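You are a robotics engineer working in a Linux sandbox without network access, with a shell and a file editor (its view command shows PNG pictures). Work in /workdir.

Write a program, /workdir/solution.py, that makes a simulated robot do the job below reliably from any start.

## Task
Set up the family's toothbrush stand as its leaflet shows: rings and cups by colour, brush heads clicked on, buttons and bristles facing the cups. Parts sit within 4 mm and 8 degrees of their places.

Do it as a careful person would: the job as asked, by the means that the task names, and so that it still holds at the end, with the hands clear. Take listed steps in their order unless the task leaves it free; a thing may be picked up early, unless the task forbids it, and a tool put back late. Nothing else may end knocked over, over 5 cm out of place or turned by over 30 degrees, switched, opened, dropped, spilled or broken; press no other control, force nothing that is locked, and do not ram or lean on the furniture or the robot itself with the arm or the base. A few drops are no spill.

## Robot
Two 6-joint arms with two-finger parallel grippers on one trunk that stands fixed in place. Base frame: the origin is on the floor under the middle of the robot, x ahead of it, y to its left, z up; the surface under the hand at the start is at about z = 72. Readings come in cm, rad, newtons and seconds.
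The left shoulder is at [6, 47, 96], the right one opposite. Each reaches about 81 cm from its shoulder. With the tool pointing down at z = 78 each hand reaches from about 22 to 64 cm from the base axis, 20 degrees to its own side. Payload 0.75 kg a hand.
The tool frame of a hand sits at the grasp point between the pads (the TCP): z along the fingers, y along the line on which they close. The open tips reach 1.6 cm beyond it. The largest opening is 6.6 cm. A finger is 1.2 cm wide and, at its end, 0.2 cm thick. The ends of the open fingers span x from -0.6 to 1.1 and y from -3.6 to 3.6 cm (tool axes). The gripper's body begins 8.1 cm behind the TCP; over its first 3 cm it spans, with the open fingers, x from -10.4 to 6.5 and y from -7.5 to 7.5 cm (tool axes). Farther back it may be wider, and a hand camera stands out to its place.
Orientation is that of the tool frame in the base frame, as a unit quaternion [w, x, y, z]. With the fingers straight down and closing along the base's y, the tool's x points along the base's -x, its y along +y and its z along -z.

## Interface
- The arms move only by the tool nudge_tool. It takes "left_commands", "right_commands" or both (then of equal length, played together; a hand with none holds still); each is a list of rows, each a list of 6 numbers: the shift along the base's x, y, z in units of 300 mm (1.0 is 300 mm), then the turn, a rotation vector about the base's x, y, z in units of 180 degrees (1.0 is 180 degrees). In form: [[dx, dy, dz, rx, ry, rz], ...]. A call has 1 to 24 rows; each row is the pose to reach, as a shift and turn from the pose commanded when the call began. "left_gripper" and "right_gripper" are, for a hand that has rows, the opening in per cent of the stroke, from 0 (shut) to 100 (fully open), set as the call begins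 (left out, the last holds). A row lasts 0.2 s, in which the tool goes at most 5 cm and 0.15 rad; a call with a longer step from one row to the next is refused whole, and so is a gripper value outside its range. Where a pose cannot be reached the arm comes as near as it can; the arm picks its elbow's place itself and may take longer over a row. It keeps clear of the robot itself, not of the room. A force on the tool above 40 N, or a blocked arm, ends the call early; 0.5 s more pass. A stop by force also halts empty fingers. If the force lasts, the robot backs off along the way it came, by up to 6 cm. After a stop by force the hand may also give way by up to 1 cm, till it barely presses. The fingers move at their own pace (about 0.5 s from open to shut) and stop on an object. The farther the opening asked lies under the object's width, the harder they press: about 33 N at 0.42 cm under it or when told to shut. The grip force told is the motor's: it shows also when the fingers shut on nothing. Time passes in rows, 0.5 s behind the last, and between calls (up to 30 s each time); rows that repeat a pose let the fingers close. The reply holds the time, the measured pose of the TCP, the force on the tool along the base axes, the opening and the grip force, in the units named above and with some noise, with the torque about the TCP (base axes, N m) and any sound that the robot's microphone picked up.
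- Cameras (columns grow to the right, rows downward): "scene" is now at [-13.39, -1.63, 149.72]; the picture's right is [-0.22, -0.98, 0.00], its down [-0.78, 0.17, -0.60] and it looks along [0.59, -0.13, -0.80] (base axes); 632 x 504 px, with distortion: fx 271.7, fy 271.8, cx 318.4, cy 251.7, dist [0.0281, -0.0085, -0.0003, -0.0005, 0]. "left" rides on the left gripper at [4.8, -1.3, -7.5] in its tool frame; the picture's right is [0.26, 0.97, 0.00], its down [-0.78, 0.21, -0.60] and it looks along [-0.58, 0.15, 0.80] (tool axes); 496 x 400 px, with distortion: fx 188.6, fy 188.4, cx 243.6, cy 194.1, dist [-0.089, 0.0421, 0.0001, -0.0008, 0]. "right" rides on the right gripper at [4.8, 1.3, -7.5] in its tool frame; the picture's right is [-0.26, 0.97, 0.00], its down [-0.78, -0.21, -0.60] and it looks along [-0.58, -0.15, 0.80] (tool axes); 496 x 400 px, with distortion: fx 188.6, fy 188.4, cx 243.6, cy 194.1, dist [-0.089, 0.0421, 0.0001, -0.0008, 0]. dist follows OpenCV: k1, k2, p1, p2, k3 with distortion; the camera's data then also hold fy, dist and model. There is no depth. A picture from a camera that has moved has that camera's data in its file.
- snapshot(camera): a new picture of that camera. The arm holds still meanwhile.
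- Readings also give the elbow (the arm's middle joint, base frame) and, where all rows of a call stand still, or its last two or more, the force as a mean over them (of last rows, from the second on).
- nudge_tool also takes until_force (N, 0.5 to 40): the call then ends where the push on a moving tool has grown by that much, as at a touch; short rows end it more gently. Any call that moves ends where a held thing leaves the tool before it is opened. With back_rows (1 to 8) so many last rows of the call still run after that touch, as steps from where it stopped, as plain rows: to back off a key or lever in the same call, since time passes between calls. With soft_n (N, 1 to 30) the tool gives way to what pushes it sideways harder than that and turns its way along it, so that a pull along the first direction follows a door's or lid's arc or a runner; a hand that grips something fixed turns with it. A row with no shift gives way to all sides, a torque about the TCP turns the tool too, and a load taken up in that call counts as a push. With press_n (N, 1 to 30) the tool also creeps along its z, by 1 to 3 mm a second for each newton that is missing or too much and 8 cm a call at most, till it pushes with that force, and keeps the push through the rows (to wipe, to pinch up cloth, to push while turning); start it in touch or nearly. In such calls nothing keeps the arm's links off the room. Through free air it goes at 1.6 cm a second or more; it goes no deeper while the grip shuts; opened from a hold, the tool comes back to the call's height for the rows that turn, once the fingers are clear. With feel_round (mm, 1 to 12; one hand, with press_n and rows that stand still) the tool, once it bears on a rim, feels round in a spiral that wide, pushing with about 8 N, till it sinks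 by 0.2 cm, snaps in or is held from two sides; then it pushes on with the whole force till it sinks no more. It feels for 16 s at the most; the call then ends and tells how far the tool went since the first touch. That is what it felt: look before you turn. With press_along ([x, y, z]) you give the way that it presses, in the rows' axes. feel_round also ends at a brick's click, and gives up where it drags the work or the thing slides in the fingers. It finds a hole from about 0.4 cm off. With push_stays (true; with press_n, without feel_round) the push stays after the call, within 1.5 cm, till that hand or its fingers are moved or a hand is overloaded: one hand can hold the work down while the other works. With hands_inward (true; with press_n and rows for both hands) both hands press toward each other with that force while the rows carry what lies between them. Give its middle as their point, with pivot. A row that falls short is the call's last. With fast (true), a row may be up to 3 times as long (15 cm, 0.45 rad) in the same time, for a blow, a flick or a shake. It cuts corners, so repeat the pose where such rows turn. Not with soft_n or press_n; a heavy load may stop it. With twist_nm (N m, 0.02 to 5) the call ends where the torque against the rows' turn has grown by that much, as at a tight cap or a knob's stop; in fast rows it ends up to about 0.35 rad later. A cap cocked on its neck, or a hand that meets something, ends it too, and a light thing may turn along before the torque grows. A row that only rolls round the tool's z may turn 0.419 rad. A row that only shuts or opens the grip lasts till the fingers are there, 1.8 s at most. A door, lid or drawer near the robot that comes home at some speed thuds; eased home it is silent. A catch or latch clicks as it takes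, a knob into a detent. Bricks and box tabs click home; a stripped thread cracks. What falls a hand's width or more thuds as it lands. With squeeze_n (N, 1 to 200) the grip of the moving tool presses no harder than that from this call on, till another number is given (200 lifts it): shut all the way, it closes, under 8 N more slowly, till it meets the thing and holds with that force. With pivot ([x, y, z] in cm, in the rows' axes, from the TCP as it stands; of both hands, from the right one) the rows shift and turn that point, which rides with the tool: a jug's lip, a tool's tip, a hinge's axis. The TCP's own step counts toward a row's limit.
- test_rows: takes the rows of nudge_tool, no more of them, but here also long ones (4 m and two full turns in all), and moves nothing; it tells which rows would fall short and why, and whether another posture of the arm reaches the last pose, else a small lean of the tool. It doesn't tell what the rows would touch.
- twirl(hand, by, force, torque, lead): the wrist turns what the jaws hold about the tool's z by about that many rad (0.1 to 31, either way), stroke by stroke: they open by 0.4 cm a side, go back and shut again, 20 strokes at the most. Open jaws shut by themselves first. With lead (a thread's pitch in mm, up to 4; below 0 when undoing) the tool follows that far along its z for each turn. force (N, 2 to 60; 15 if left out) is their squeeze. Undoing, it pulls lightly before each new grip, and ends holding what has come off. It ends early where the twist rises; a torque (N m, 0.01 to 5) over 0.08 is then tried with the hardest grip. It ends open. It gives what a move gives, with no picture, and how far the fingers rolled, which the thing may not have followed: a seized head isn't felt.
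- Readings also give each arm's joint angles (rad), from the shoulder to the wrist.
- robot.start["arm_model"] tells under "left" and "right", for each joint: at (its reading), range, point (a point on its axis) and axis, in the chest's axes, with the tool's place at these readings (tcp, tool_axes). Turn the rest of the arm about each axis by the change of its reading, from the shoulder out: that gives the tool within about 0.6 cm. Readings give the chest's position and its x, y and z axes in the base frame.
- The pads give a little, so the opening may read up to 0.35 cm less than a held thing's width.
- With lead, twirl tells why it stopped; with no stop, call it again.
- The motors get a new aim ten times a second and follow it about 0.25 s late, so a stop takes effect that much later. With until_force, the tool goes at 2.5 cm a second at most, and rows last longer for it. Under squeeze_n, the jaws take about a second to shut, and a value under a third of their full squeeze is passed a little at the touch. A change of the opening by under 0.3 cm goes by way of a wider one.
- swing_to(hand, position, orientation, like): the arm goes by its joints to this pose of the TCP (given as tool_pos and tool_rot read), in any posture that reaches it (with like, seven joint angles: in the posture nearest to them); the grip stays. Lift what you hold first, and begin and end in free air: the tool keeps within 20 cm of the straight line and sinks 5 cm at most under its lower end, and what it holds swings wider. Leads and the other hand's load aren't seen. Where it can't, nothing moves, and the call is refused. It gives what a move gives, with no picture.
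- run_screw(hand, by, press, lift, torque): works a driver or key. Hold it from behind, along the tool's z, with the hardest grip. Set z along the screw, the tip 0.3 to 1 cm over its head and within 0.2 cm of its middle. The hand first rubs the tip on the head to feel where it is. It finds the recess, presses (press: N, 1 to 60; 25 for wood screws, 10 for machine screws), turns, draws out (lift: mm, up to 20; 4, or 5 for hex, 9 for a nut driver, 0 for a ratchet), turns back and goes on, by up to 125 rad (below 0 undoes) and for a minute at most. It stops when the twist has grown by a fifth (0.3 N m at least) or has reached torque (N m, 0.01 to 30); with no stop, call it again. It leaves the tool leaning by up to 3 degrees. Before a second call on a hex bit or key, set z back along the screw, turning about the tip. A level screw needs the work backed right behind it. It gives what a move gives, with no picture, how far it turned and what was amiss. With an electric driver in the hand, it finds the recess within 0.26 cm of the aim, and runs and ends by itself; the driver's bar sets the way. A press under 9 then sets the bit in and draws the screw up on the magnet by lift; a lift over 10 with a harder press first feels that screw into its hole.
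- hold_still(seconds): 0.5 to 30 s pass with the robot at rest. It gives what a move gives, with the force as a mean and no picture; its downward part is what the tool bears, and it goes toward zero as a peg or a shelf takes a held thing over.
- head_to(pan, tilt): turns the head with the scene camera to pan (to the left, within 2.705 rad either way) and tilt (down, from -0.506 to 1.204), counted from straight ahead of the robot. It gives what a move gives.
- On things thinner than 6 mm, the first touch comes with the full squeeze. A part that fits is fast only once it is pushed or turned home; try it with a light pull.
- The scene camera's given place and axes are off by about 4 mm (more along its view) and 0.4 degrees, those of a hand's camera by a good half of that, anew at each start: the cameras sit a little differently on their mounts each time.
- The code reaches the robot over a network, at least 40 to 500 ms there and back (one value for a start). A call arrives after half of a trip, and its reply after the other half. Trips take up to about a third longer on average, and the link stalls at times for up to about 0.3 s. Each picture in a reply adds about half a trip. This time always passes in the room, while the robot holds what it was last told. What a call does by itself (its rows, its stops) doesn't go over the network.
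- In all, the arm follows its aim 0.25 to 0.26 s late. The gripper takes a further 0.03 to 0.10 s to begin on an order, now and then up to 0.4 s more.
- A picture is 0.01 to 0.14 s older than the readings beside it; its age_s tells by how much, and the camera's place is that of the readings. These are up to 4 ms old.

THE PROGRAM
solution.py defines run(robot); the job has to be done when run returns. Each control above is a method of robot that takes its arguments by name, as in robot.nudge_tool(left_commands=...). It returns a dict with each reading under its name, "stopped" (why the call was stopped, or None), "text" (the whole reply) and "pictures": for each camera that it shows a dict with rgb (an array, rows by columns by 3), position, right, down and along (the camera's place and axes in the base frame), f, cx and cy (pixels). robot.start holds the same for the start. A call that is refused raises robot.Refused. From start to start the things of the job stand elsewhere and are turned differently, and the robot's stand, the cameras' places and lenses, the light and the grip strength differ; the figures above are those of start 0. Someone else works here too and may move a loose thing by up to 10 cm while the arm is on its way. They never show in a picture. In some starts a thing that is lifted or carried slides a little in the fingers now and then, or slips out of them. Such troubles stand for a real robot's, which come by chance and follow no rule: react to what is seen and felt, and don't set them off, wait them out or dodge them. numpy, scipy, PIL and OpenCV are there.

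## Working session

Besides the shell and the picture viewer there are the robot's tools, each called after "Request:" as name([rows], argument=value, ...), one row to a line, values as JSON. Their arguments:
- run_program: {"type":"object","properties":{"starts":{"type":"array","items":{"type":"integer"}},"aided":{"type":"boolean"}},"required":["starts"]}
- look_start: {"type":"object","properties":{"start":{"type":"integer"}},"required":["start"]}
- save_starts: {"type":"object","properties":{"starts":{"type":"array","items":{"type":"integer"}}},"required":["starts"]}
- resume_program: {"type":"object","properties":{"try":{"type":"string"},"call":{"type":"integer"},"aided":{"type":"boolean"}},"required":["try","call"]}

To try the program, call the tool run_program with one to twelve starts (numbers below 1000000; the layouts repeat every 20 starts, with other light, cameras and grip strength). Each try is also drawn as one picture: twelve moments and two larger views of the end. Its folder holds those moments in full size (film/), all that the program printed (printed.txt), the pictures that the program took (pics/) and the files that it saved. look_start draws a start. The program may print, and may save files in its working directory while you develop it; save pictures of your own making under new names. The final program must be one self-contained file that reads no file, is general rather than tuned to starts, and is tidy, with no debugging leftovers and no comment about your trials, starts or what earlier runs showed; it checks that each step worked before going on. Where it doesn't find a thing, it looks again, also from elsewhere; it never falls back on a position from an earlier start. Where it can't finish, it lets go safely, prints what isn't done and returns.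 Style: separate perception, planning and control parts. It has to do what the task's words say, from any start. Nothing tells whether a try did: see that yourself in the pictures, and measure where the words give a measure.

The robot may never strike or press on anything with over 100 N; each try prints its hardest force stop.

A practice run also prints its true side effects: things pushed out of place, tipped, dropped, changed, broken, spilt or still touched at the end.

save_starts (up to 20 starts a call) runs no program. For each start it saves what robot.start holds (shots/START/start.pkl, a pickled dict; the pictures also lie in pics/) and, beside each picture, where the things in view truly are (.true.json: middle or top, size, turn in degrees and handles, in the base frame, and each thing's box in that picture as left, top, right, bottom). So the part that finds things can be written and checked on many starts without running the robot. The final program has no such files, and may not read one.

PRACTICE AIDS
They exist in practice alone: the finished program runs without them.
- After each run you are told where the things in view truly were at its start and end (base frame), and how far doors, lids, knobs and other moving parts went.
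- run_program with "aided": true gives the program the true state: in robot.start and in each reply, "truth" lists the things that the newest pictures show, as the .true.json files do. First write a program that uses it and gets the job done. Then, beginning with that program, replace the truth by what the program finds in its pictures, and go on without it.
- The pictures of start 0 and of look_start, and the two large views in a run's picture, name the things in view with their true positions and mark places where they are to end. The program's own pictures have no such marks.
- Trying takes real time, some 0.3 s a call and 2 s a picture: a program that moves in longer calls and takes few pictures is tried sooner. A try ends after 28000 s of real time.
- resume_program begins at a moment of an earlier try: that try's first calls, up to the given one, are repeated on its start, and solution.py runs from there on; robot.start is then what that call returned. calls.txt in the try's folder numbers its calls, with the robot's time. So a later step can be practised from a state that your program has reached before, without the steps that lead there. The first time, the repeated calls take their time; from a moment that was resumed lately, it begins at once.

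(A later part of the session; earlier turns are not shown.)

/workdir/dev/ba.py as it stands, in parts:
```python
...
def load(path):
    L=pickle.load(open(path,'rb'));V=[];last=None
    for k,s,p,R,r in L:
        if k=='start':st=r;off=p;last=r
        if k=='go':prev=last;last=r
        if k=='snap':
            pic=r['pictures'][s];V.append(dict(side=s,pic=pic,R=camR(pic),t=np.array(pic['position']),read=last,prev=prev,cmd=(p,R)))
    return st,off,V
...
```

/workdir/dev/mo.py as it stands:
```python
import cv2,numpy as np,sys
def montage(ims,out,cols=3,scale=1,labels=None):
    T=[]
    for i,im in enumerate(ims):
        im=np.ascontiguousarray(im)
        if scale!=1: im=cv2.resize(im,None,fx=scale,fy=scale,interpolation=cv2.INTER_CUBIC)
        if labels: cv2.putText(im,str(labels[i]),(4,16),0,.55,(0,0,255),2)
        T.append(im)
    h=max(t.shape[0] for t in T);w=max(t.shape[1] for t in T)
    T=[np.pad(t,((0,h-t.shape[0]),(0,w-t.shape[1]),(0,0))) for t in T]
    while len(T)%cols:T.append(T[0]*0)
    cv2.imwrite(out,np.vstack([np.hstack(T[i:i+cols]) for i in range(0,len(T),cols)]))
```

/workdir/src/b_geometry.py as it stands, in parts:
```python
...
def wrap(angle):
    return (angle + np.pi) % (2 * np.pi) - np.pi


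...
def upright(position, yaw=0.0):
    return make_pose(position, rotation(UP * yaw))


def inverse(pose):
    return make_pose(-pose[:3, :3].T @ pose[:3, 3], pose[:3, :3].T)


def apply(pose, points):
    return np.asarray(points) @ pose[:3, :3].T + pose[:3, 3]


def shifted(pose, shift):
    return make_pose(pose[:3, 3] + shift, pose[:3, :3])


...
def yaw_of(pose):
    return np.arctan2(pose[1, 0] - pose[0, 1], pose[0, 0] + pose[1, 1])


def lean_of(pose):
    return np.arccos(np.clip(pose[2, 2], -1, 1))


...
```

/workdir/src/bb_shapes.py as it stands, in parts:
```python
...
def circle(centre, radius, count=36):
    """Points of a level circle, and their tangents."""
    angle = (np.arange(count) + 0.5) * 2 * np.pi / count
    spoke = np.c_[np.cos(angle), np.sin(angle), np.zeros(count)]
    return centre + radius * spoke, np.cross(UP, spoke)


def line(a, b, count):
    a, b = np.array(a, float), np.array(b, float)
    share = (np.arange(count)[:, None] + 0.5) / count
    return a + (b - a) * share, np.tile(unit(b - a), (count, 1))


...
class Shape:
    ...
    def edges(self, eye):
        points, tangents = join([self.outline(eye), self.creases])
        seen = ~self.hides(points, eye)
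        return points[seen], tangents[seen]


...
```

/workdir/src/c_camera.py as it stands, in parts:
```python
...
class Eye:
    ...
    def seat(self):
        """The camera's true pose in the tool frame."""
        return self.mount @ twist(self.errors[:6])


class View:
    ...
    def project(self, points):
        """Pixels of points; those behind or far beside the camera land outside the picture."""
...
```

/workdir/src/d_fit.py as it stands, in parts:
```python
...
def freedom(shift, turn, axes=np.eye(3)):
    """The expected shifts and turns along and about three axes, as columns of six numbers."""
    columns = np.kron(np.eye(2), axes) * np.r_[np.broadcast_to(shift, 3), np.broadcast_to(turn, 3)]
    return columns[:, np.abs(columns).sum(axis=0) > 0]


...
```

```bash
cd /workdir; cat dev/base.py; ls runs; ls start0/pics
```

```text
import numpy as np, pickle, time
from scipy.spatial.transform import Rotation as Rot

def quat_R(q): return Rot.from_quat([q[1],q[2],q[3],q[0]]).as_matrix()
def R_quat(R):
    x,y,z,w=Rot.from_matrix(R).as_quat(); return [float(w),float(x),float(y),float(z)]
def tool_R(az,tilt,roll=0):
    """fingers tilted by tilt from straight down toward azimuth az (deg)"""
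    R0=np.diag([-1.,1,-1])
    return Rot.from_euler('z',az,degrees=True).as_matrix()@Rot.from_euler('y',-tilt,degrees=True).as_matrix()@R0@Rot.from_euler('z',roll,degrees=True).as_matrix()
LOG=[]
class Arm:
    def __init__(s,robot,side):
        s.r=robot;s.side=side;s.last=robot.start
        s.p=np.array(robot.start[side+'_tool_pos']);s.R=quat_R(robot.start[side+'_tool_rot'])
    def go(s,p,R,grip=None,step=4.0,hold=1,**kw):
        p=np.array(p,float);d=p-s.p;rv=Rot.from_matrix(R@s.R.T).as_rotvec()
        n=max(1,int(np.ceil(max(np.linalg.norm(d)/step,np.linalg.norm(rv)/0.13))))
        rows=[list(d*(i+1)/n/30)+list(rv*(i+1)/n/np.pi) for i in range(n)]
        rows+= [rows[-1]]*min(hold,24-n)
        a={s.side+'_commands':[[float(x) for x in r] for r in rows]}
        if grip is not None:a[s.side+'_gripper']=grip
        r=s.r.nudge_tool(**a,**kw);s.p=p;s.R=R;s.last=r
        LOG.append(('go',s.side,p,R,{k:v for k,v in r.items()}))
        return r
    def snap(s,cam=None):
        r=s.r.snapshot(camera=cam or s.side);LOG.append(('snap',cam or s.side,s.p,s.R,dict(r)));return r
def save(): pickle.dump(LOG,open('log.pkl','wb'))

class Kin:
    def __init__(s,m,chest=(0,0,96.)):
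        keep=[0,1,3,4,5,6]
        s.at=np.array(m['at'])[keep];s.rng=np.array(m['range'])[keep]
        s.pt=np.array(m['point'])[keep]+chest;s.ax=np.array(m['axis'])[keep];s.ax/=np.linalg.norm(s.ax,axis=1)[:,None]
        s.tcp=np.array(m['tcp'])+chest;s.R=Rot.from_matrix(np.array(m['tool_axes']).T).as_matrix()
    def fk(s,q,full=False):
        R=np.eye(3);t=np.zeros(3);P=[];A=[]
        for i in range(6):
            a=R@s.ax[i];p=R@s.pt[i]+t;P.append(p);A.append(a)
            Q=Rot.from_rotvec(a*(q[i]-s.at[i])).as_matrix()
            R=Q@R;t=Q@(t-p)+p
        if full:return R@s.tcp+t,R@s.R,np.array(P),np.array(A)
        return R@s.tcp+t,R@s.R
    def ik(s,p,R,q):
        q=np.array(q,float)
        for it in range(60):
            pp,RR,P,A=s.fk(q,True)
            e=np.r_[p-pp,20*Rot.from_matrix(R@RR.T).as_rotvec()]
            if np.abs(e).max()<1e-4:return q,True
            J=np.vstack([np.cross(A,pp-P).T,20*A.T])
            d=np.linalg.solve(J.T@J+0.05*np.eye(6),J.T@e)
            q=np.clip(q+d*min(1,.4/np.abs(d).max()),s.rng[:,0],s.rng[:,1])
        return q,False
def q6(r,side): return np.array(r[side+'_joint angles'])[[0,1,3,4,5,6]]
002_start1
003_start0
004_start0
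004_start5
004_start6
004_start8
005_start0
006_start0
006_start5
000_left.json
000_left.png
000_right.json
000_right.png
000_scene.json
000_scene.png
```

View /workdir/start0/pics/000_scene.png

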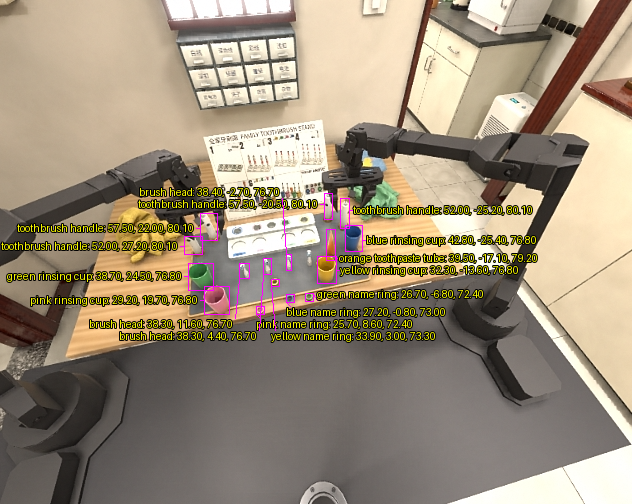

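```bash
cd /workdir; cat > dev/t6.py <<'E'
exec(open('/workdir/dev/lib.py').read())
eyes,V,W=pickle.load(open('dev/cal0.pkl','rb'))
montage([w.rgb[...,::-1] for w in W[:12]],'pics/a.png',cols=4,scale=0.9,labels=range(12))
montage([w.rgb[...,::-1] for w in W[12:]],'pics/b.png',cols=4,scale=0.9,labels=range(12,26))
E
export OMP_NUM_THREADS=1 OPENBLAS_NUM_THREADS=1; python3 dev/t6.py; cat shots/0/pics/*scene*.true.json | head -60
```

```text
{"time_s": 0.0, "things": [{"name": "toothbrush handle", "centre": [57.5, 22.0, 80.1], "size": [2.6, 2.6, 14.4], "yaw": -65.0, "tilt": 0, "foot_top_z": [72.9, 87.3], "box": [200, 213, 217, 240]}, {"name": "blue name ring", "centre": [27.2, -0.8, 73.0], "size": [2.4, 2.3, 0.9], "yaw": -31.0, "tilt": 31, "foot_top_z": [71.8, 74.2], "box": [286, 294, 294, 302]}, {"name": "blue rinsing cup", "centre": [42.8, -25.4, 76.8], "size": [5.8, 5.8, 7.8], "yaw": -102.0, "tilt": 0, "foot_top_z": [72.9, 80.7], "box": [345, 225, 362, 251]}, {"name": "toothbrush handle", "centre": [57.5, -20.5, 80.1], "size": [2.6, 2.6, 14.4], "yaw": -130.0, "tilt": 0, "foot_top_z": [72.9, 87.3], "box": [324, 193, 332, 219]}, {"name": "pink name ring", "centre": [25.7, 8.6, 72.4], "size": [2.4, 2.3, 0.9], "yaw": 111.0, "tilt": 0, "foot_top_z": [72.0, 72.9], "box": [256, 306, 264, 314]}, {"name": "pink rinsing cup", "centre": [29.2, 19.7, 76.8], "size": [5.8, 5.8, 7.8], "yaw": -80.0, "tilt": 0, "foot_top_z": [72.9, 80.7], "box": [204, 286, 229, 314]}, {"name": "toothbrush handle", "centre": [52.0, 27.2, 80.1], "size": [2.6, 2.6, 14.4], "yaw": -105.0, "tilt": 0, "foot_top_z": [72.9, 87.3], "box": [184, 236, 202, 254]}, {"name": "green name ring", "centre": [26.7, -6.8, 72.4], "size": [2.4, 2.3, 0.9], "yaw": 157.0, "tilt": 0, "foot_top_z": [72.0, 72.9], "box": [305, 293,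 313, 301]}, {"name": "green rinsing cup", "centre": [38.7, 24.5, 76.8], "size": [5.8, 5.8, 7.8], "yaw": 154.0, "tilt": 0, "foot_top_z": [72.9, 80.7], "box": [188, 263, 213, 290]}, {"name": "toothbrush handle", "centre": [52.0, -25.2, 80.1], "size": [2.6, 2.6, 14.4], "yaw": -35.0, "tilt": 0, "foot_top_z": [72.9, 87.3], "box": [340, 198, 349, 228]}, {"name": "yellow name ring", "centre": [33.9, 3.0, 73.3], "size": [2.4, 2.3, 0.9], "yaw": 28.0, "tilt": 0, "foot_top_z": [72.9, 73.8], "box": [271, 279, 279, 286]}, {"name": "yellow rinsing cup", "centre": [32.3, -13.6, 76.8], "size": [5.8, 5.8, 7.8], "yaw": 99.0, "tilt": 0, "foot_top_z": [72.9, 80.7], "box": [317, 256, 336, 283]}, {"name": "orange toothpaste tube", "centre": [39.5, -17.1, 79.2], "size": [4.5, 3.0, 12.7], "yaw": -4.0, "tilt": 0, "foot_top_z": [72.9, 85.6], "box": [326, 229, 335, 260]}, {"name": "brush head", "centre": [38.3, 11.6, 76.7], "size": [1.4, 1.8, 7.6], "yaw": -120.0, "tilt": 0, "foot_top_z": [72.9, 80.5], "box": [239, 263, 249, 278]}, {"name": "brush head", "centre": [38.3, 4.4, 76.7], "size": [1.4, 1.8, 7.6], "yaw": -70.0, "tilt": 0, "foot_top_z": [72.9, 80.5], "box": [263, 258, 271, 274]}, {"name": "brush head", "centre": [38.4, -2.7, 76.7], "size": [1.4, 1.8, 7.6], "yaw": -40.0, "tilt": 0, "foot_top_z": [72.9, 80.5], "box": [286, 254, 291, 270]}]}
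```

View /workdir/pics/a.png

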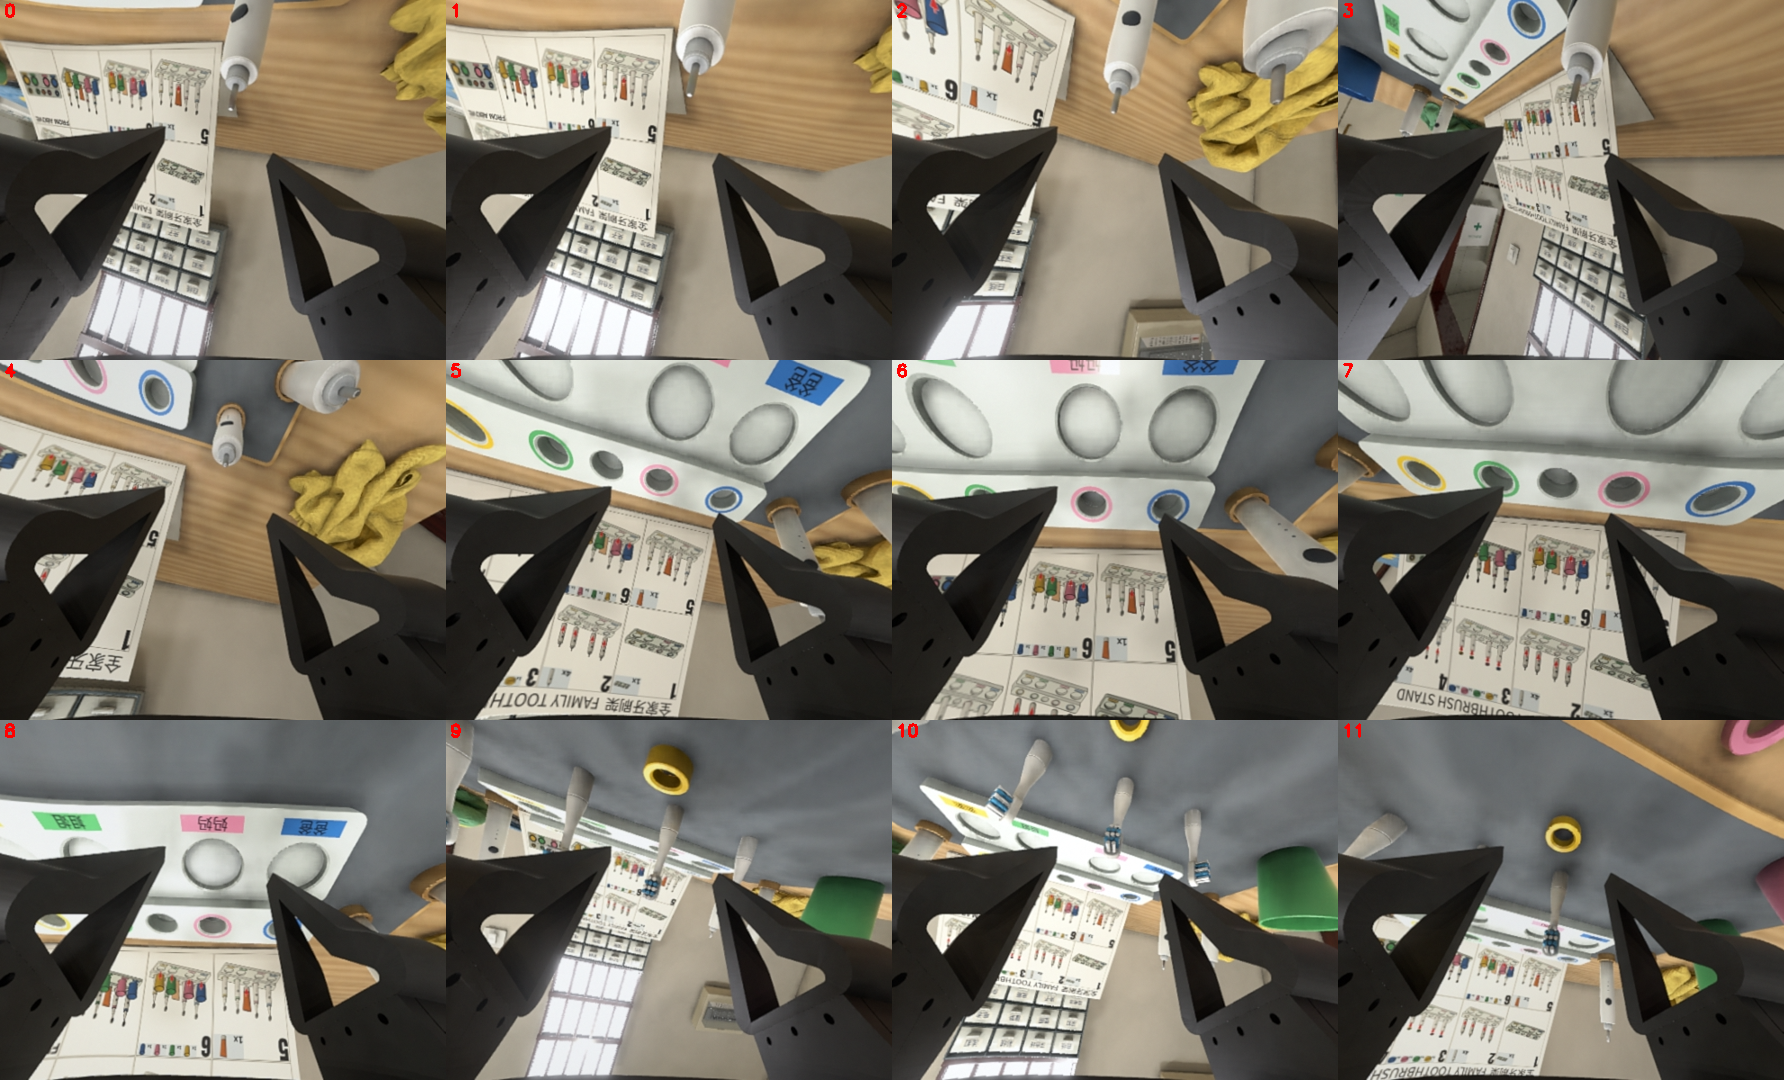

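View /workdir/pics/b.png

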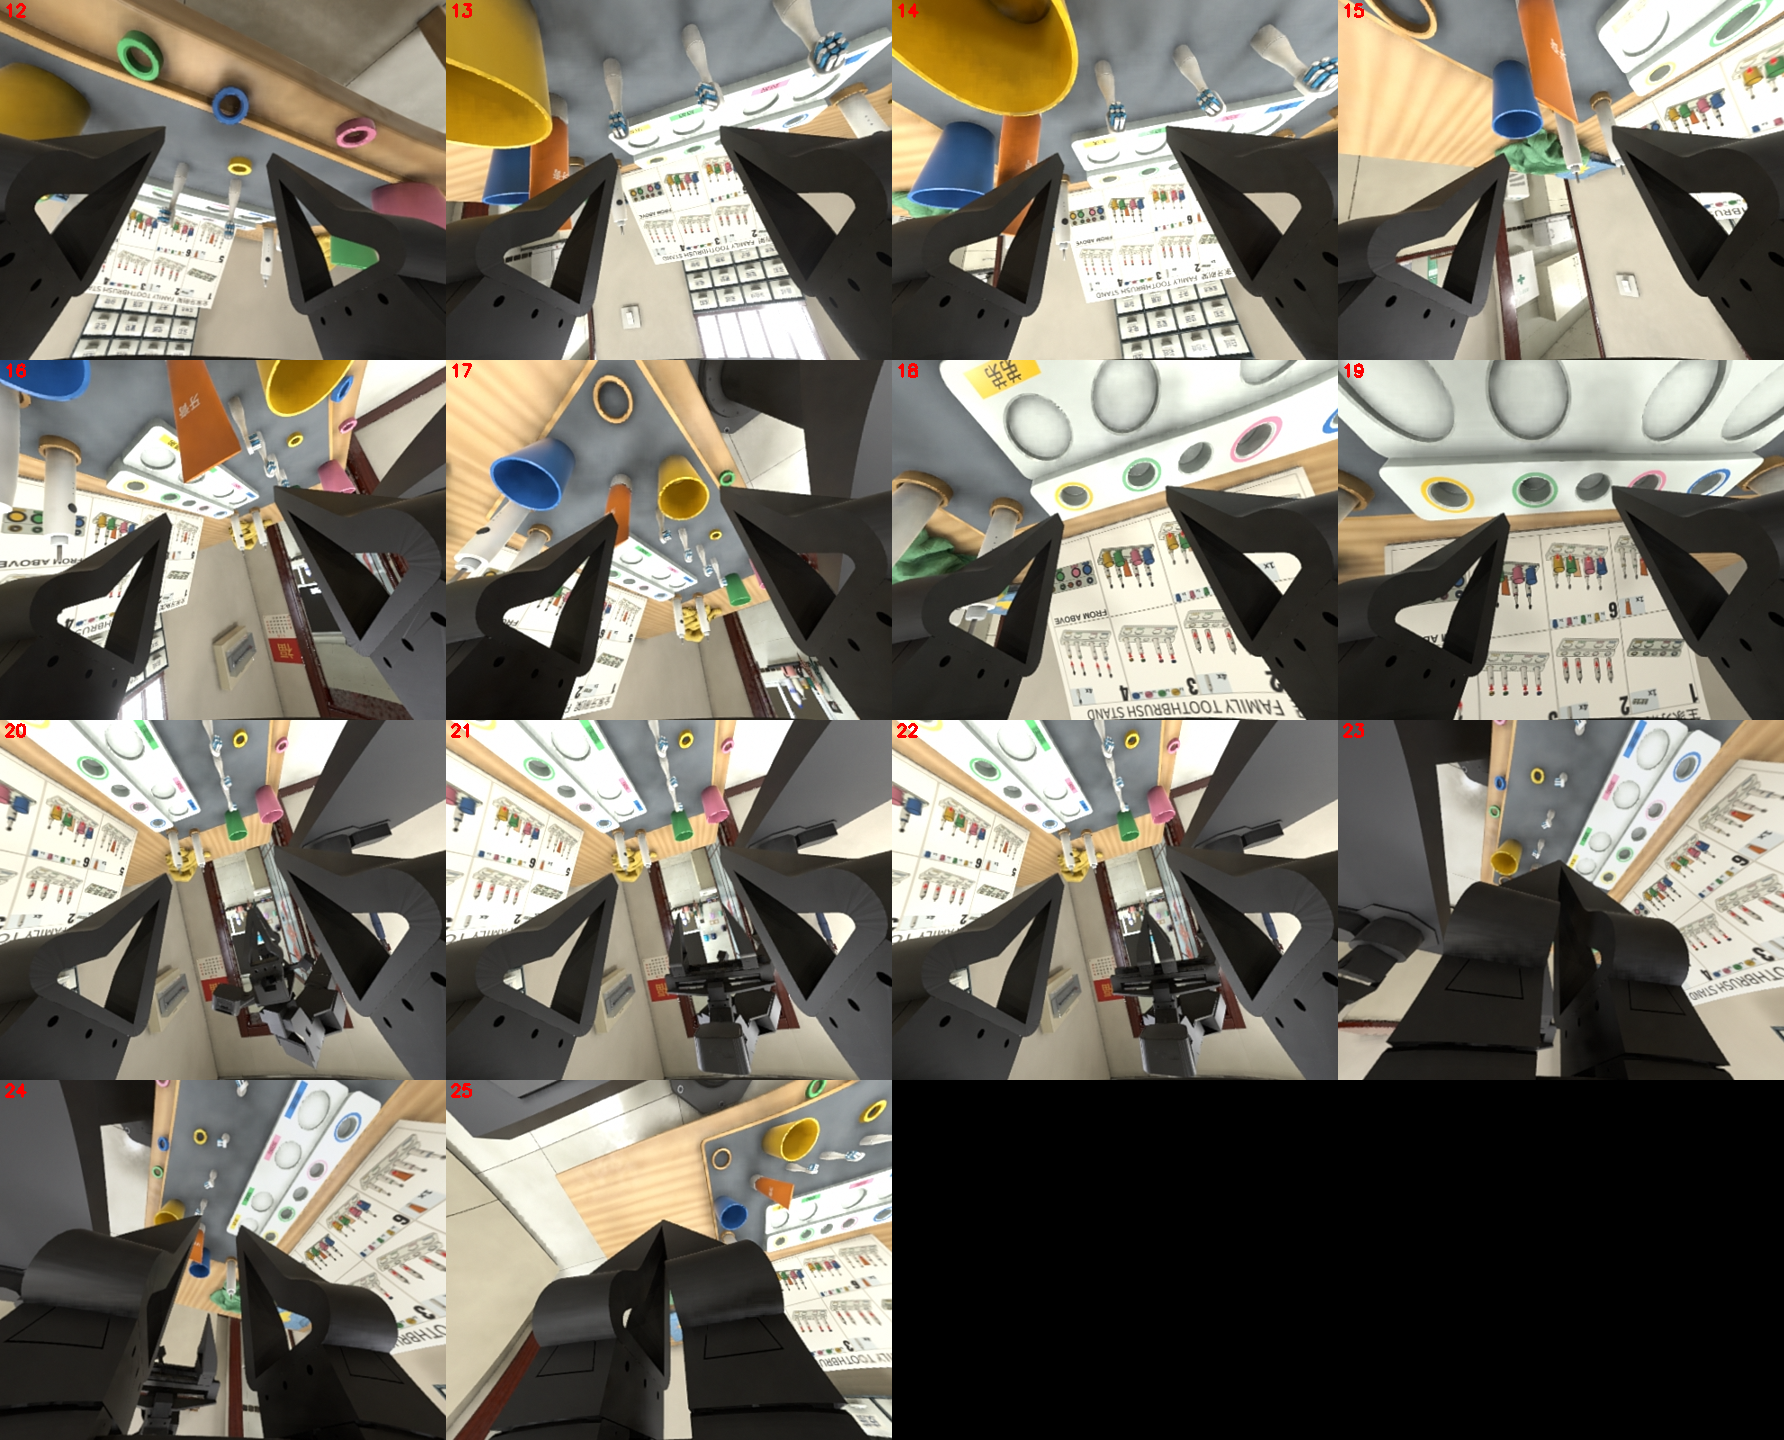

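```bash
cd /workdir; cat > dev/t7.py <<'E'
exec(open('/workdir/dev/lib.py').read())
eyes,V,W=pickle.load(open('dev/cal0.pkl','rb'))
def up(im): return cv2.resize(np.clip(255*(im/255.)**0.5,0,255).astype(np.uint8)[...,::-1],None,fx=1.8,fy=1.8,interpolation=cv2.INTER_CUBIC)
ims=[]
for i in (1,24,23,25):
    v=W[i];im=up(v.rgb).copy();print(i,v.side,v.opening,v.eye.seat[:3,3])
    for u in range(0,496,50): cv2.line(im,(int(u*1.8),0),(int(u*1.8),10),(0,0,255));cv2.putText(im,str(u),(int(u*1.8),22),0,.4,(0,0,255))
    for u in range(0,400,50): cv2.line(im,(0,int(u*1.8)),(10,int(u*1.8)),(0,0,255));cv2.putText(im,str(u),(12,int(u*1.8)),0,.4,(0,0,255))
    ims.append(im)
montage(ims,'pics/a.png',cols=2)
E
export OMP_NUM_THREADS=1 OPENBLAS_NUM_THREADS=1; python3 dev/t7.py
```

```text
1 left 6.61 [ 4.992 -1.224 -7.704]
24 left 2.4 [ 4.992 -1.224 -7.704]
23 left 0.01 [ 4.992 -1.224 -7.704]
25 right 0.0 [ 4.896  1.188 -7.704]
```

View /workdir/pics/a.png

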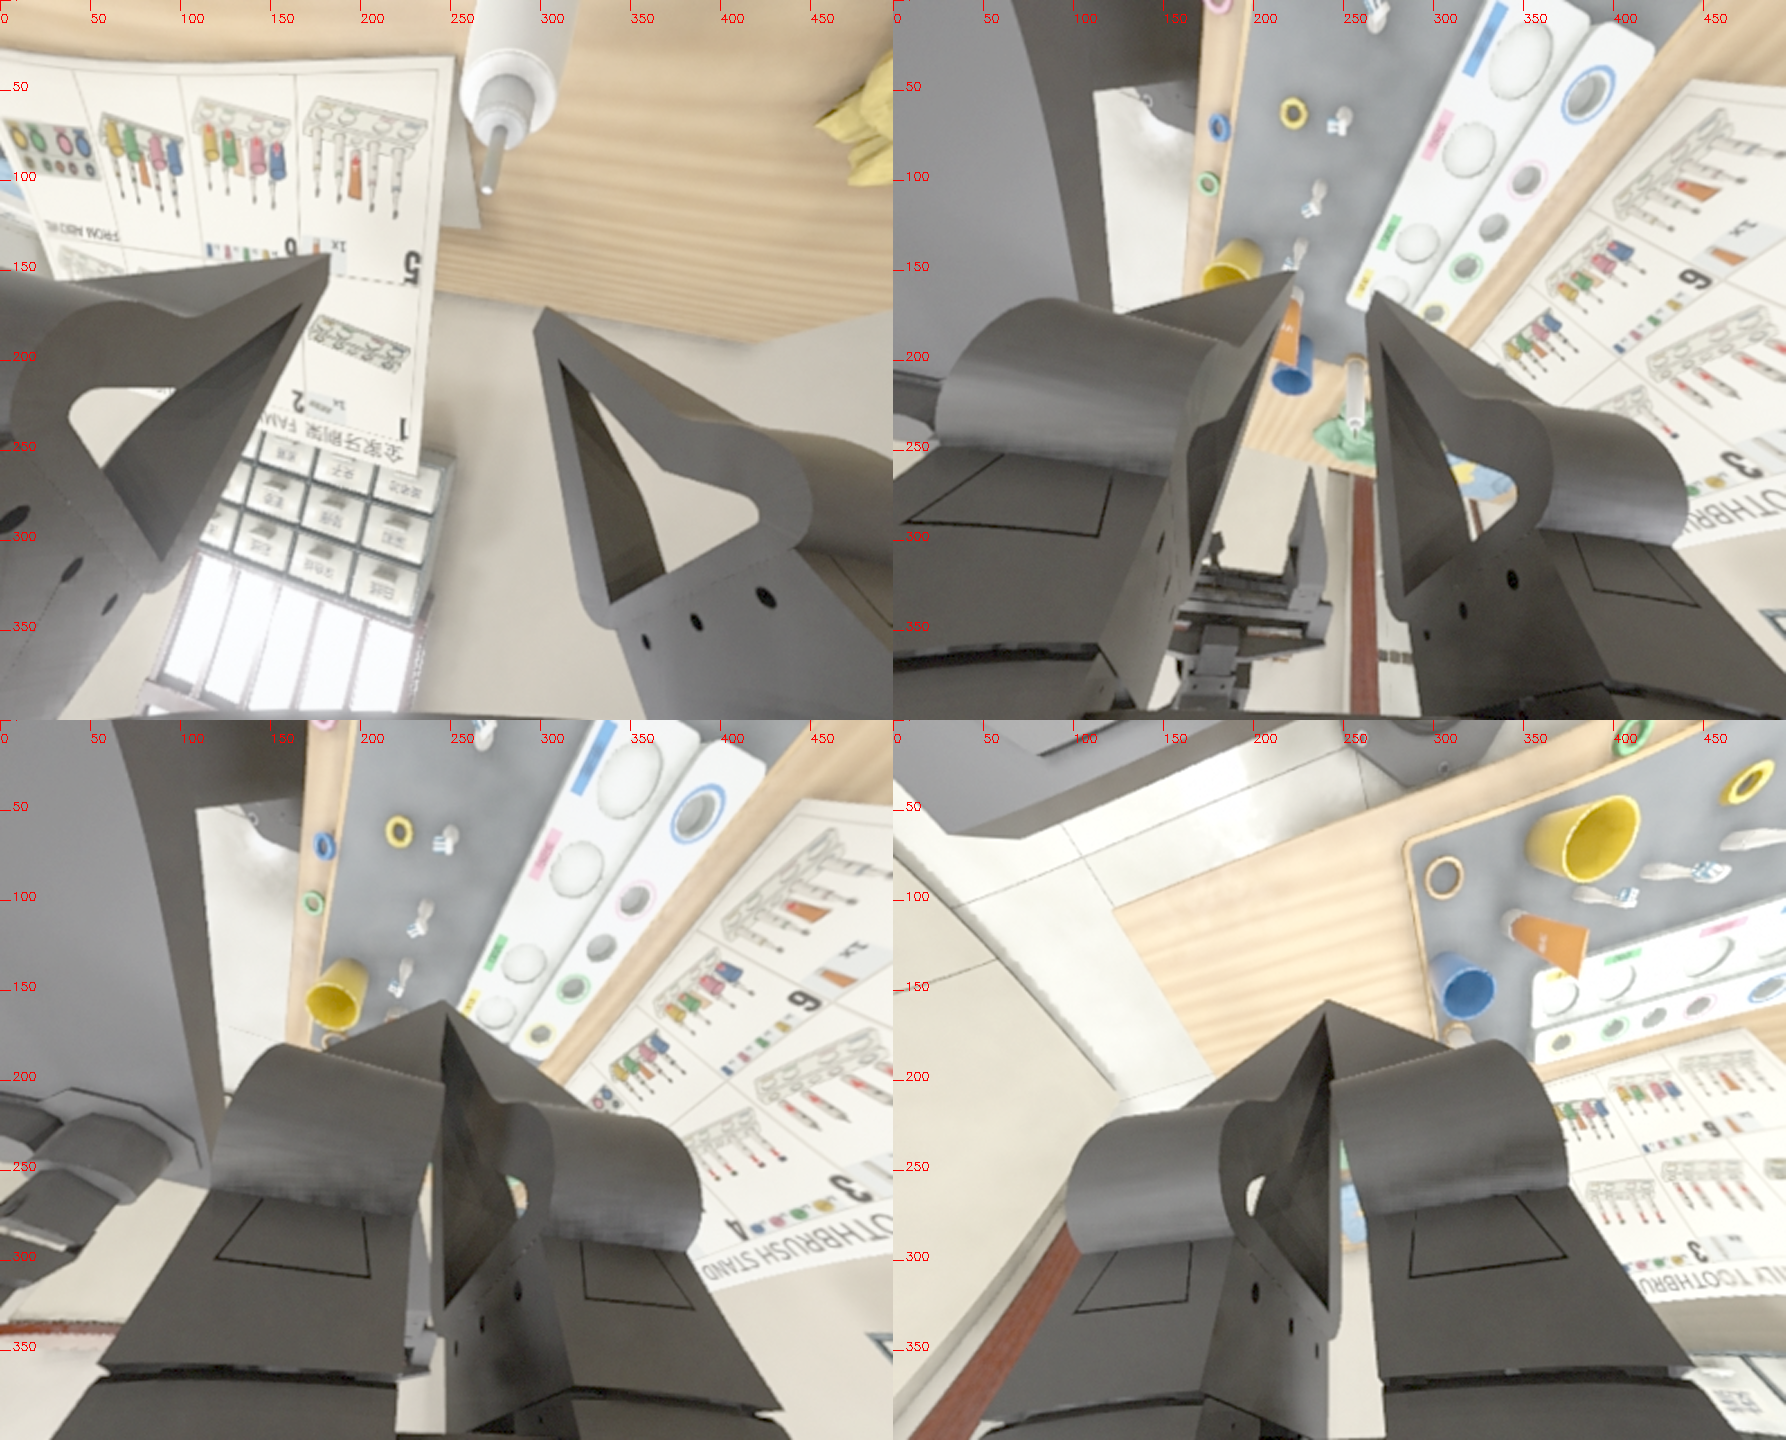

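```bash
cd /workdir; cat > dev/t8.py <<'E'
exec(open('/workdir/dev/lib.py').read())
from scipy.optimize import least_squares
eyes,V,W=pickle.load(open('dev/cal0.pkl','rb'))
P={'tip+x':[(1,-1,182,141),(1,1,303,170),(24,-1,224,150),(24,1,267,161),(23,1,246,155),(25,1,241,155)],
'tip-x':[(1,-1,181,158),(1,1,296,183),(24,1,263,175)],
'apex':[(1,-1,169,165),(1,1,311,198),(24,1,270,186)],
'winback':[(1,-1,92,312),(1,1,339,335),(24,1,284,331)],
'base-x':[(1,-1,84,328),(1,1,341,349),(24,1,286,346)],
'knuckle0':[(1,-1,105,176),(1,1,381,232),(24,1,316,222),(23,1,276,212)],
'knuckle1':[(1,1,441,304),(24,1,357,293),(23,1,301,291),(24,-1,157,266),(23,-1,227,274)],
'knuckle1out':[(24,1,434,304),(23,1,382,296),(24,-1,26,247),(23,-1,116,261)],
'knuckle0out':[(1,-1,42,156),(24,-1,126,174),(23,-1,178,183),(1,1,412,236),(24,1,345,222),(23,1,306,213)],
'basein':[(24,-1,115,357),(23,-1,220,365),(23,1,319,371)],
'baseout':[(23,-1,54,357),(23,1,433,383),(25,-1,44,387),(25,1,444,355)],
}
for k,obs in P.items():
    def res(p):
        return np.concatenate([W[i].project(apply(W[i].tool,[p[0],s*(p[1]+W[i].opening/2),p[2]]))-(u,v) for i,s,u,v in obs])
    r=least_squares(res,[1,0,-2.]);print(k,r.x,np.abs(r.fun).max().round(1))
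E
export OMP_NUM_THREADS=1 OPENBLAS_NUM_THREADS=1; python3 dev/t8.py
```

```text
tip+x [0.854 0.009 1.445] 1.0
tip-x [-0.108  0.035  1.484] 1.0
apex [ 0.581 -0.005 -0.669] 1.5
winback [-1.399  0.529 -5.695] 2.3
base-x [-1.55   0.555 -6.024] 3.7
knuckle0 [ 2.079  0.402 -4.149] 1.8
knuckle1 [ 1.96   0.703 -6.006] 4.4
knuckle1out [ 2.023  2.51  -6.044] 2.6
knuckle0out [ 1.773  2.198 -3.493] 17.3
basein [ 1.881  0.729 -7.166] 2.7
baseout [ 1.878  2.581 -7.15 ] 3.1
```

```bash
cd /workdir; cat >> src/bb_shapes.py <<'E'

FINGER = [[(x, y, 1.55) for x in (-0.12, 0.87) for y in (0, 0.15)]
          + [(1.45, 0, -1.2), (-0.65, 0, -1.2), (2.05, 0.35, -4.1), (1.95, 2.35, -3.9), (-1.6, 0.5, -6.1), (-1.6, 2.5, -6.1)],
          [(x, y, z) for x, z in ((2, -4), (2.5, -4.5), (2.7, -5.1), (2.5, -5.7), (2, -6.1), (-1, -6)) for y in (0.45, 2.5)],
          [(x, y, z) for x in (-1.5, 2) for y in (0.6, 2.65) for z in (-6, -8.5)]]


def finger_pieces(opening):
    """The corners of the convex pieces of both fingers, in the tool frame."""
    return [(np.array(piece) + [0, opening / 2, 0]) * [1, side, 1] for piece in FINGER for side in (-1, 1)]
E
cat > dev/t7.py <<'E'
exec(open('/workdir/dev/lib.py').read())
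eyes,V,W=pickle.load(open('dev/cal0.pkl','rb'))
def up(im): return np.clip(255*(im/255.)**0.5,0,255).astype(np.uint8)[...,::-1].copy()
ims=[]
for i in (1,24,23,25,17,20):
    v=W[i];im=up(v.rgb);v.__dict__.pop('blocked',None)
    t=time.time();m=v.blocked;print(time.time()-t)
    c,_=cv2.findContours(m.astype(np.uint8),cv2.RETR_LIST,cv2.CHAIN_APPROX_NONE);cv2.drawContours(im,c,-1,(0,0,255))
    ims.append(im)
montage(ims,'pics/a.png',cols=3,scale=1.1)
E
export OMP_NUM_THREADS=1 OPENBLAS_NUM_THREADS=1; python3 dev/t7.py
```

```text
0.026159048080444336
0.025122880935668945
0.022083759307861328
0.025774002075195312
0.02410411834716797
0.018450260162353516
```

View /workdir/pics/a.png

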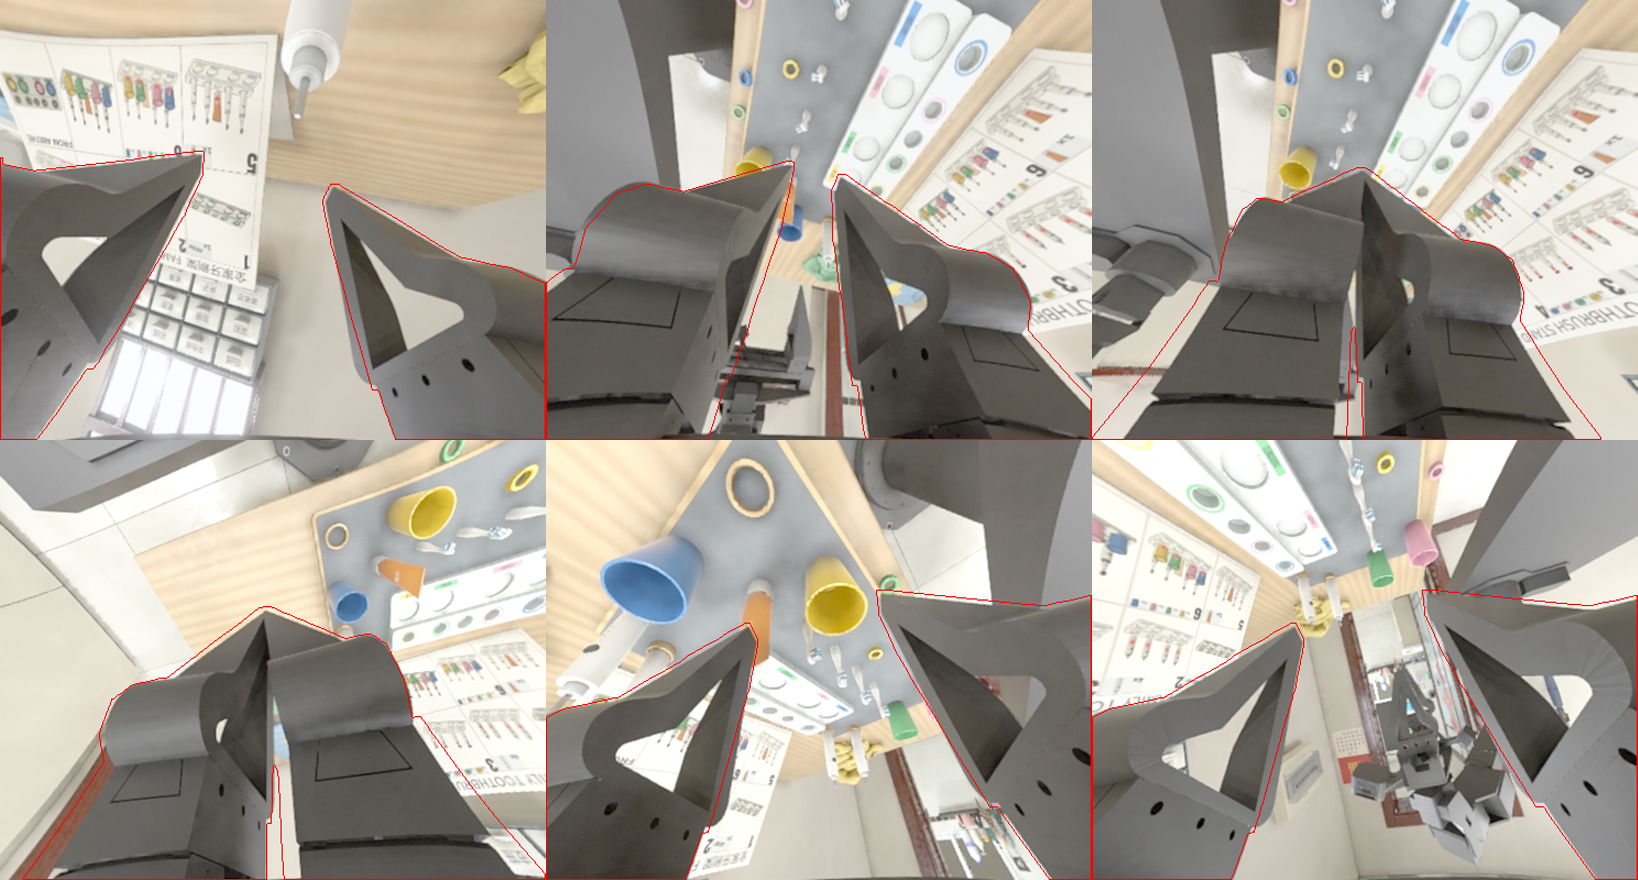

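```bash
cd /workdir; cat >> dev/lib.py <<'E'
import json
def truth(n):
    f=glob.glob(f'/workdir/shots/{n%20}/pics/*scene*.true.json')[0]
    return json.load(open(f))['things']
def shape_of(name):
    return HANDLE if 'handle' in name else RING if 'ring' in name else CUP if 'cup' in name else TUBE if 'tube' in name else HEAD
def true_pose(t):
    s=shape_of(t['name']);return upright(np.array(t['centre'])-s.middle,rad(t['yaw']-90))
def overlay(v,items,centre=None,half=None,size=300,margin=1.25):
    """items: (shape,pose); crop around the first"""
    pts=[]
    for s,p in items:
        P,_=s.edges(apply(inverse(p),v.position));pts.append(v.project(apply(p,P)))
    if centre is None:
        q=np.clip(pts[0],0,[v.rgb.shape[1],v.rgb.shape[0]]);centre=(q.min(0)+q.max(0))/2;half=max(10,(q.max(0)-q.min(0)).max()/2*margin)
    k=size/2/half
    M=np.array([[k,0,size/2-k*centre[0]],[0,k,size/2-k*centre[1]]])
    im=cv2.warpAffine(v.rgb[...,::-1].copy(),M,(size,size),flags=cv2.INTER_CUBIC)
    for j,P in enumerate(pts):
        for u in P@M[:,:2].T+M[:,2]:
            if np.abs(u).max()<5000: cv2.circle(im,tuple(np.rint(u*16).astype(int)),12,[(0,0,255),(0,255,0),(255,0,255)][j%3],-1,cv2.LINE_AA,4)
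    return im
E
cat > dev/t9.py <<'E'
exec(open('/workdir/dev/lib.py').read())
eyes,V,W=pickle.load(open('dev/cal0.pkl','rb'))
for v in V+W:v.__dict__.pop('blocked',None);v.doubt=0.03 if v.eye.chain else .15
rng=np.random.default_rng(1)
VV=[V[0]]+V[1::3]
print(len(VV))
ims=[]
for t in truth(0):
    s=shape_of(t['name']);p=true_pose(t)
    for k in range(2):
        p0=shifted(p,np.r_[rng.normal(size=2)*.4,0]);t0=time.time()
        cols=freedom([.5,.5,.1],[0,0,0.2*(s in (HEAD,TUBE))]) if t['tilt']==0 else freedom(.5,[.4,.4,0])
        f=Fit(s,p0,VV,cols)
        print('%-24s'%t['name'],apply(f.pose,s.middle)-t['centre'],'yaw %.1f lean %.1f sup %.2f n %d spread %.3f t %.2f'%(np.degrees(wrap(yaw_of(f.pose)-yaw_of(p))),np.degrees(lean_of(f.pose)),f.support,f.count,f.spread,time.time()-t0))
E
export OMP_NUM_THREADS=1 OPENBLAS_NUM_THREADS=1; python3 dev/t9.py
```

```text
16
toothbrush handle        [ 0.279  0.098 -0.069] yaw 0.0 lean 0.0 sup 0.56 n 1938 spread 0.020 t 1.29
toothbrush handle        [ 0.279  0.098 -0.069] yaw 0.0 lean 0.0 sup 0.56 n 1938 spread 0.021 t 0.82
blue name ring           [ 0.436  0.209 -0.055] yaw 0.0 lean 24.9 sup 0.59 n 923 spread 0.018 t 0.59
blue name ring           [ 0.436  0.209 -0.055] yaw 0.0 lean 24.8 sup 0.59 n 923 spread 0.018 t 0.55
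blue rinsing cup         [ 0.339  0.252 -0.251] yaw 0.0 lean 0.0 sup 0.64 n 1262 spread 0.030 t 0.53
blue rinsing cup         [ 0.339  0.252 -0.251] yaw 0.0 lean 0.0 sup 0.64 n 1262 spread 0.030 t 0.38
toothbrush handle        [ 0.422  0.214 -0.278] yaw 0.0 lean 0.0 sup 0.49 n 1343 spread 0.027 t 0.44
toothbrush handle        [ 0.422  0.215 -0.28 ] yaw 0.0 lean 0.0 sup 0.49 n 1344 spread 0.027 t 0.42
pink name ring           [ 0.209  0.395 -0.075] yaw 0.0 lean 0.0 sup 0.56 n 431 spread 0.032 t 0.24
pink name ring           [ 0.208  0.395 -0.075] yaw 0.0 lean 0.0 sup 0.56 n 431 spread 0.032 t 0.23
pink rinsing cup         [ 0.33   0.023 -0.178] yaw 0.0 lean 0.0 sup 0.65 n 643 spread 0.033 t 0.34
pink rinsing cup         [ 0.331  0.024 -0.177] yaw 0.0 lean 0.0 sup 0.65 n 643 spread 0.033 t 0.32
toothbrush handle        [ 0.251  0.063 -0.034] yaw 0.0 lean 0.0 sup 0.55 n 1946 spread 0.022 t 0.58
toothbrush handle        [ 0.253  0.063 -0.034] yaw 0.0 lean 0.0 sup 0.55 n 1946 spread 0.022 t 0.51
green name ring          [0.383 0.234 0.011] yaw 0.0 lean 0.0 sup 0.54 n 981 spread 0.019 t 0.32
green name ring          [ 0.5    0.173 -0.132] yaw 0.0 lean 0.0 sup 0.52 n 991 spread 0.019 t 0.35
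green rinsing cup        [ 0.301  0.048 -0.254] yaw 0.0 lean 0.0 sup 0.63 n 1274 spread 0.030 t 0.43
green rinsing cup        [ 0.302  0.048 -0.253] yaw 0.0 lean 0.0 sup 0.63 n 1274 spread 0.030 t 0.43
toothbrush handle        [ 0.284  0.243 -0.054] yaw 0.0 lean 0.0 sup 0.61 n 1037 spread 0.038 t 0.36
toothbrush handle        [ 0.285  0.244 -0.055] yaw 0.0 lean 0.0 sup 0.61 n 1037 spread 0.038 t 0.39
yellow name ring         [ 0.392  0.206 -0.025] yaw 0.0 lean 0.0 sup 0.79 n 1004 spread 0.020 t 0.51
yellow name ring         [ 0.392  0.206 -0.025] yaw 0.0 lean 0.0 sup 0.79 n 1004 spread 0.020 t 0.51
yellow rinsing cup       [ 0.36   0.239 -0.099] yaw 0.0 lean 0.0 sup 0.66 n 1579 spread 0.018 t 0.63
yellow rinsing cup       [ 0.36   0.239 -0.099] yaw 0.0 lean 0.0 sup 0.66 n 1579 spread 0.018 t 0.53
orange toothpaste tube   [0.336 0.244 0.094] yaw -0.4 lean 0.0 sup 0.67 n 1004 spread 0.029 t 0.34
orange toothpaste tube   [0.336 0.244 0.093] yaw -0.4 lean 0.0 sup 0.67 n 1005 spread 0.029 t 0.37
brush head               [ 0.559  0.012 -0.066] yaw -23.1 lean 0.0 sup 0.58 n 749 spread 0.041 t 0.29
brush head               [ 0.559  0.013 -0.058] yaw -20.9 lean 0.0 sup 0.58 n 753 spread 0.042 t 0.31
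brush head               [ 0.568  0.268 -0.168] yaw 14.2 lean 0.0 sup 0.59 n 914 spread 0.038 t 0.36
brush head               [ 0.568  0.265 -0.171] yaw 13.5 lean 0.0 sup 0.59 n 912 spread 0.039 t 0.38
brush head               [ 0.465  0.49  -0.127] yaw 14.7 lean 0.0 sup 0.62 n 661 spread 0.032 t 0.29
brush head               [ 0.464  0.488 -0.12 ] yaw 11.5 lean 0.0 sup 0.62 n 662 spread 0.032 t 0.29
```

```bash
cd /workdir; cat dev/t3.py; cat > dev/t9.py <<'E'
exec(open('/workdir/dev/lib.py').read())
eyes,V,W=pickle.load(open('dev/cal0.pkl','rb'))
for v in V+W:v.__dict__.pop('blocked',None);v.doubt=0.03 if v.eye.chain else .15
for e in eyes.values():print(e.errors)
for t in truth(0):
    s=shape_of(t['name']);p=true_pose(t)
    if s is HEAD or t['tilt']:continue
    out=[]
    for S,side in ((V,'left'),(V,'right'),(W,'left'),(W,'right')):
        f=Fit(s,shifted(p,[.3,.2,-.1]),[v for v in S if v.side==side],freedom(.2,0))
        out.append(str((apply(f.pose,s.middle)-t['centre']).round(2))+' %.2f'%f.spread)
    print('%-22s'%t['name'],*['%-28s'%o for o in out])
E
export OMP_NUM_THREADS=1 OPENBLAS_NUM_THREADS=1; python3 dev/t9.py
```

```text
from lib import *
st,off,eyes,V=old_views('/workdir/runs/004_start0')
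_,_,_,W=old_views('/workdir/runs/005_start0',eyes)
c=Calibration(eyes.values())
for v in V+W[:22]:c.add(v,14)
print(c.solve().values(),[e.errors for e in eyes.values()])
for v in V+W:v.update();v.features=None
pickle.dump((eyes,V,W),open('cal0.pkl','wb'))
ims=[ortho(W[i],[57.5,22,85.2],4,5.5,70) for i in(0,1,2,3)]+[ortho(W[2],[52,27.2,85.2],4,5.5,70),ortho(W[16],[57.5,-20.5,85.2],4,5.5,70)]
ims+=[ortho(W[9],[38.3,4.4,76.7],4,9,70),ortho(W[11],[38.3,4.4,76.7],4,9,70),ortho(W[10],[38.3,11.6,76.7],4,9,70),ortho(W[10],[38.4,-2.7,76.7],4,9,70),ortho(W[12],[38.4,-2.7,76.7],4,9,70),ortho(W[9],[33.9,3,74],4,5,70)]
montage(ims,'../pics/a.png',6)
[ 0.129 -0.026 -0.244 -0.002  0.001 -0.    -0.01   0.002  0.004  0.02  -0.02   0.012]
[-0.069  0.071 -0.195  0.002  0.004  0.004 -0.011  0.004  0.004  0.034 -0.026  0.034]
[-0.256 -0.113  0.203 -0.005 -0.003  0.01 ]
toothbrush handle      [ 0.27  0.1  -0.08] 0.03     [ 0.23 -0.03  0.06] 0.05     [ 0.22  0.12 -0.02] 0.02     [ 0.26  0.13 -0.1 ] 0.07    
blue rinsing cup       [ 0.32  0.1  -0.4 ] 0.13     [ 0.34  0.24 -0.29] 0.02     [ 0.45  0.04 -0.53] 0.08     [ 0.37  0.15 -0.29] 0.02    
toothbrush handle      [ 0.22  0.61 -0.26] 0.06     [ 0.29  0.21 -0.17] 0.03     [ 0.51  0.15 -0.25] 0.05     [ 0.22  0.19 -0.11] 0.03    
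pink name ring         [ 0.38  0.05 -0.19] 0.04     [0.29 0.22 0.09] 0.06        [ 0.35  0.14 -0.17] 0.04     [0.25 0.17 0.06] 0.13       
pink rinsing cup       [ 0.33  0.02 -0.21] 0.02     [0.3  0.26 0.1 ] 0.10        [ 0.38  0.34 -0.17] 0.14     [0.21 0.16 0.07] 0.09       
toothbrush handle      [0.19 0.06 0.  ] 0.02        [ 0.2  -0.36  0.12] 0.07     [ 0.26  0.1  -0.16] 0.03     [ 0.02 -0.88  0.2 ] 0.08    
green name ring        [ 0.46  0.08 -0.23] 0.05     [0.29 0.24 0.03] 0.04        [ 0.34  0.21 -0.17] 0.04     [0.27 0.21 0.08] 0.18       
green rinsing cup      [ 0.31  0.06 -0.23] 0.02     [ 0.26  0.37 -0.04] 0.12     [ 0.35  0.33 -0.17] 0.05     [ 0.3   0.73 -0.21] 0.11    
toothbrush handle      [ 0.31  0.81 -0.17] 0.07     [ 0.22  0.29 -0.02] 0.02     [ 0.59 -0.11 -0.38] 0.09     [ 0.27  0.26 -0.12] 0.03    
yellow name ring       [ 0.4   0.09 -0.2 ] 0.03     [0.28 0.23 0.04] 0.04        [ 0.34  0.16 -0.17] 0.03     [0.25 0.15 0.07] 0.08       
yellow rinsing cup     [ 0.46 -0.01 -0.41] 0.05     [ 0.32  0.25 -0.12] 0.02     [ 0.39  0.14 -0.21] 0.05     [ 0.27  0.2  -0.02] 0.02    
orange toothpaste tube [ 0.46  0.35 -0.28] 0.14     [0.33 0.24 0.15] 0.02        [ 0.43  0.14 -0.13] 0.18     [ 0.33  0.23 -0.14] 0.03    
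```

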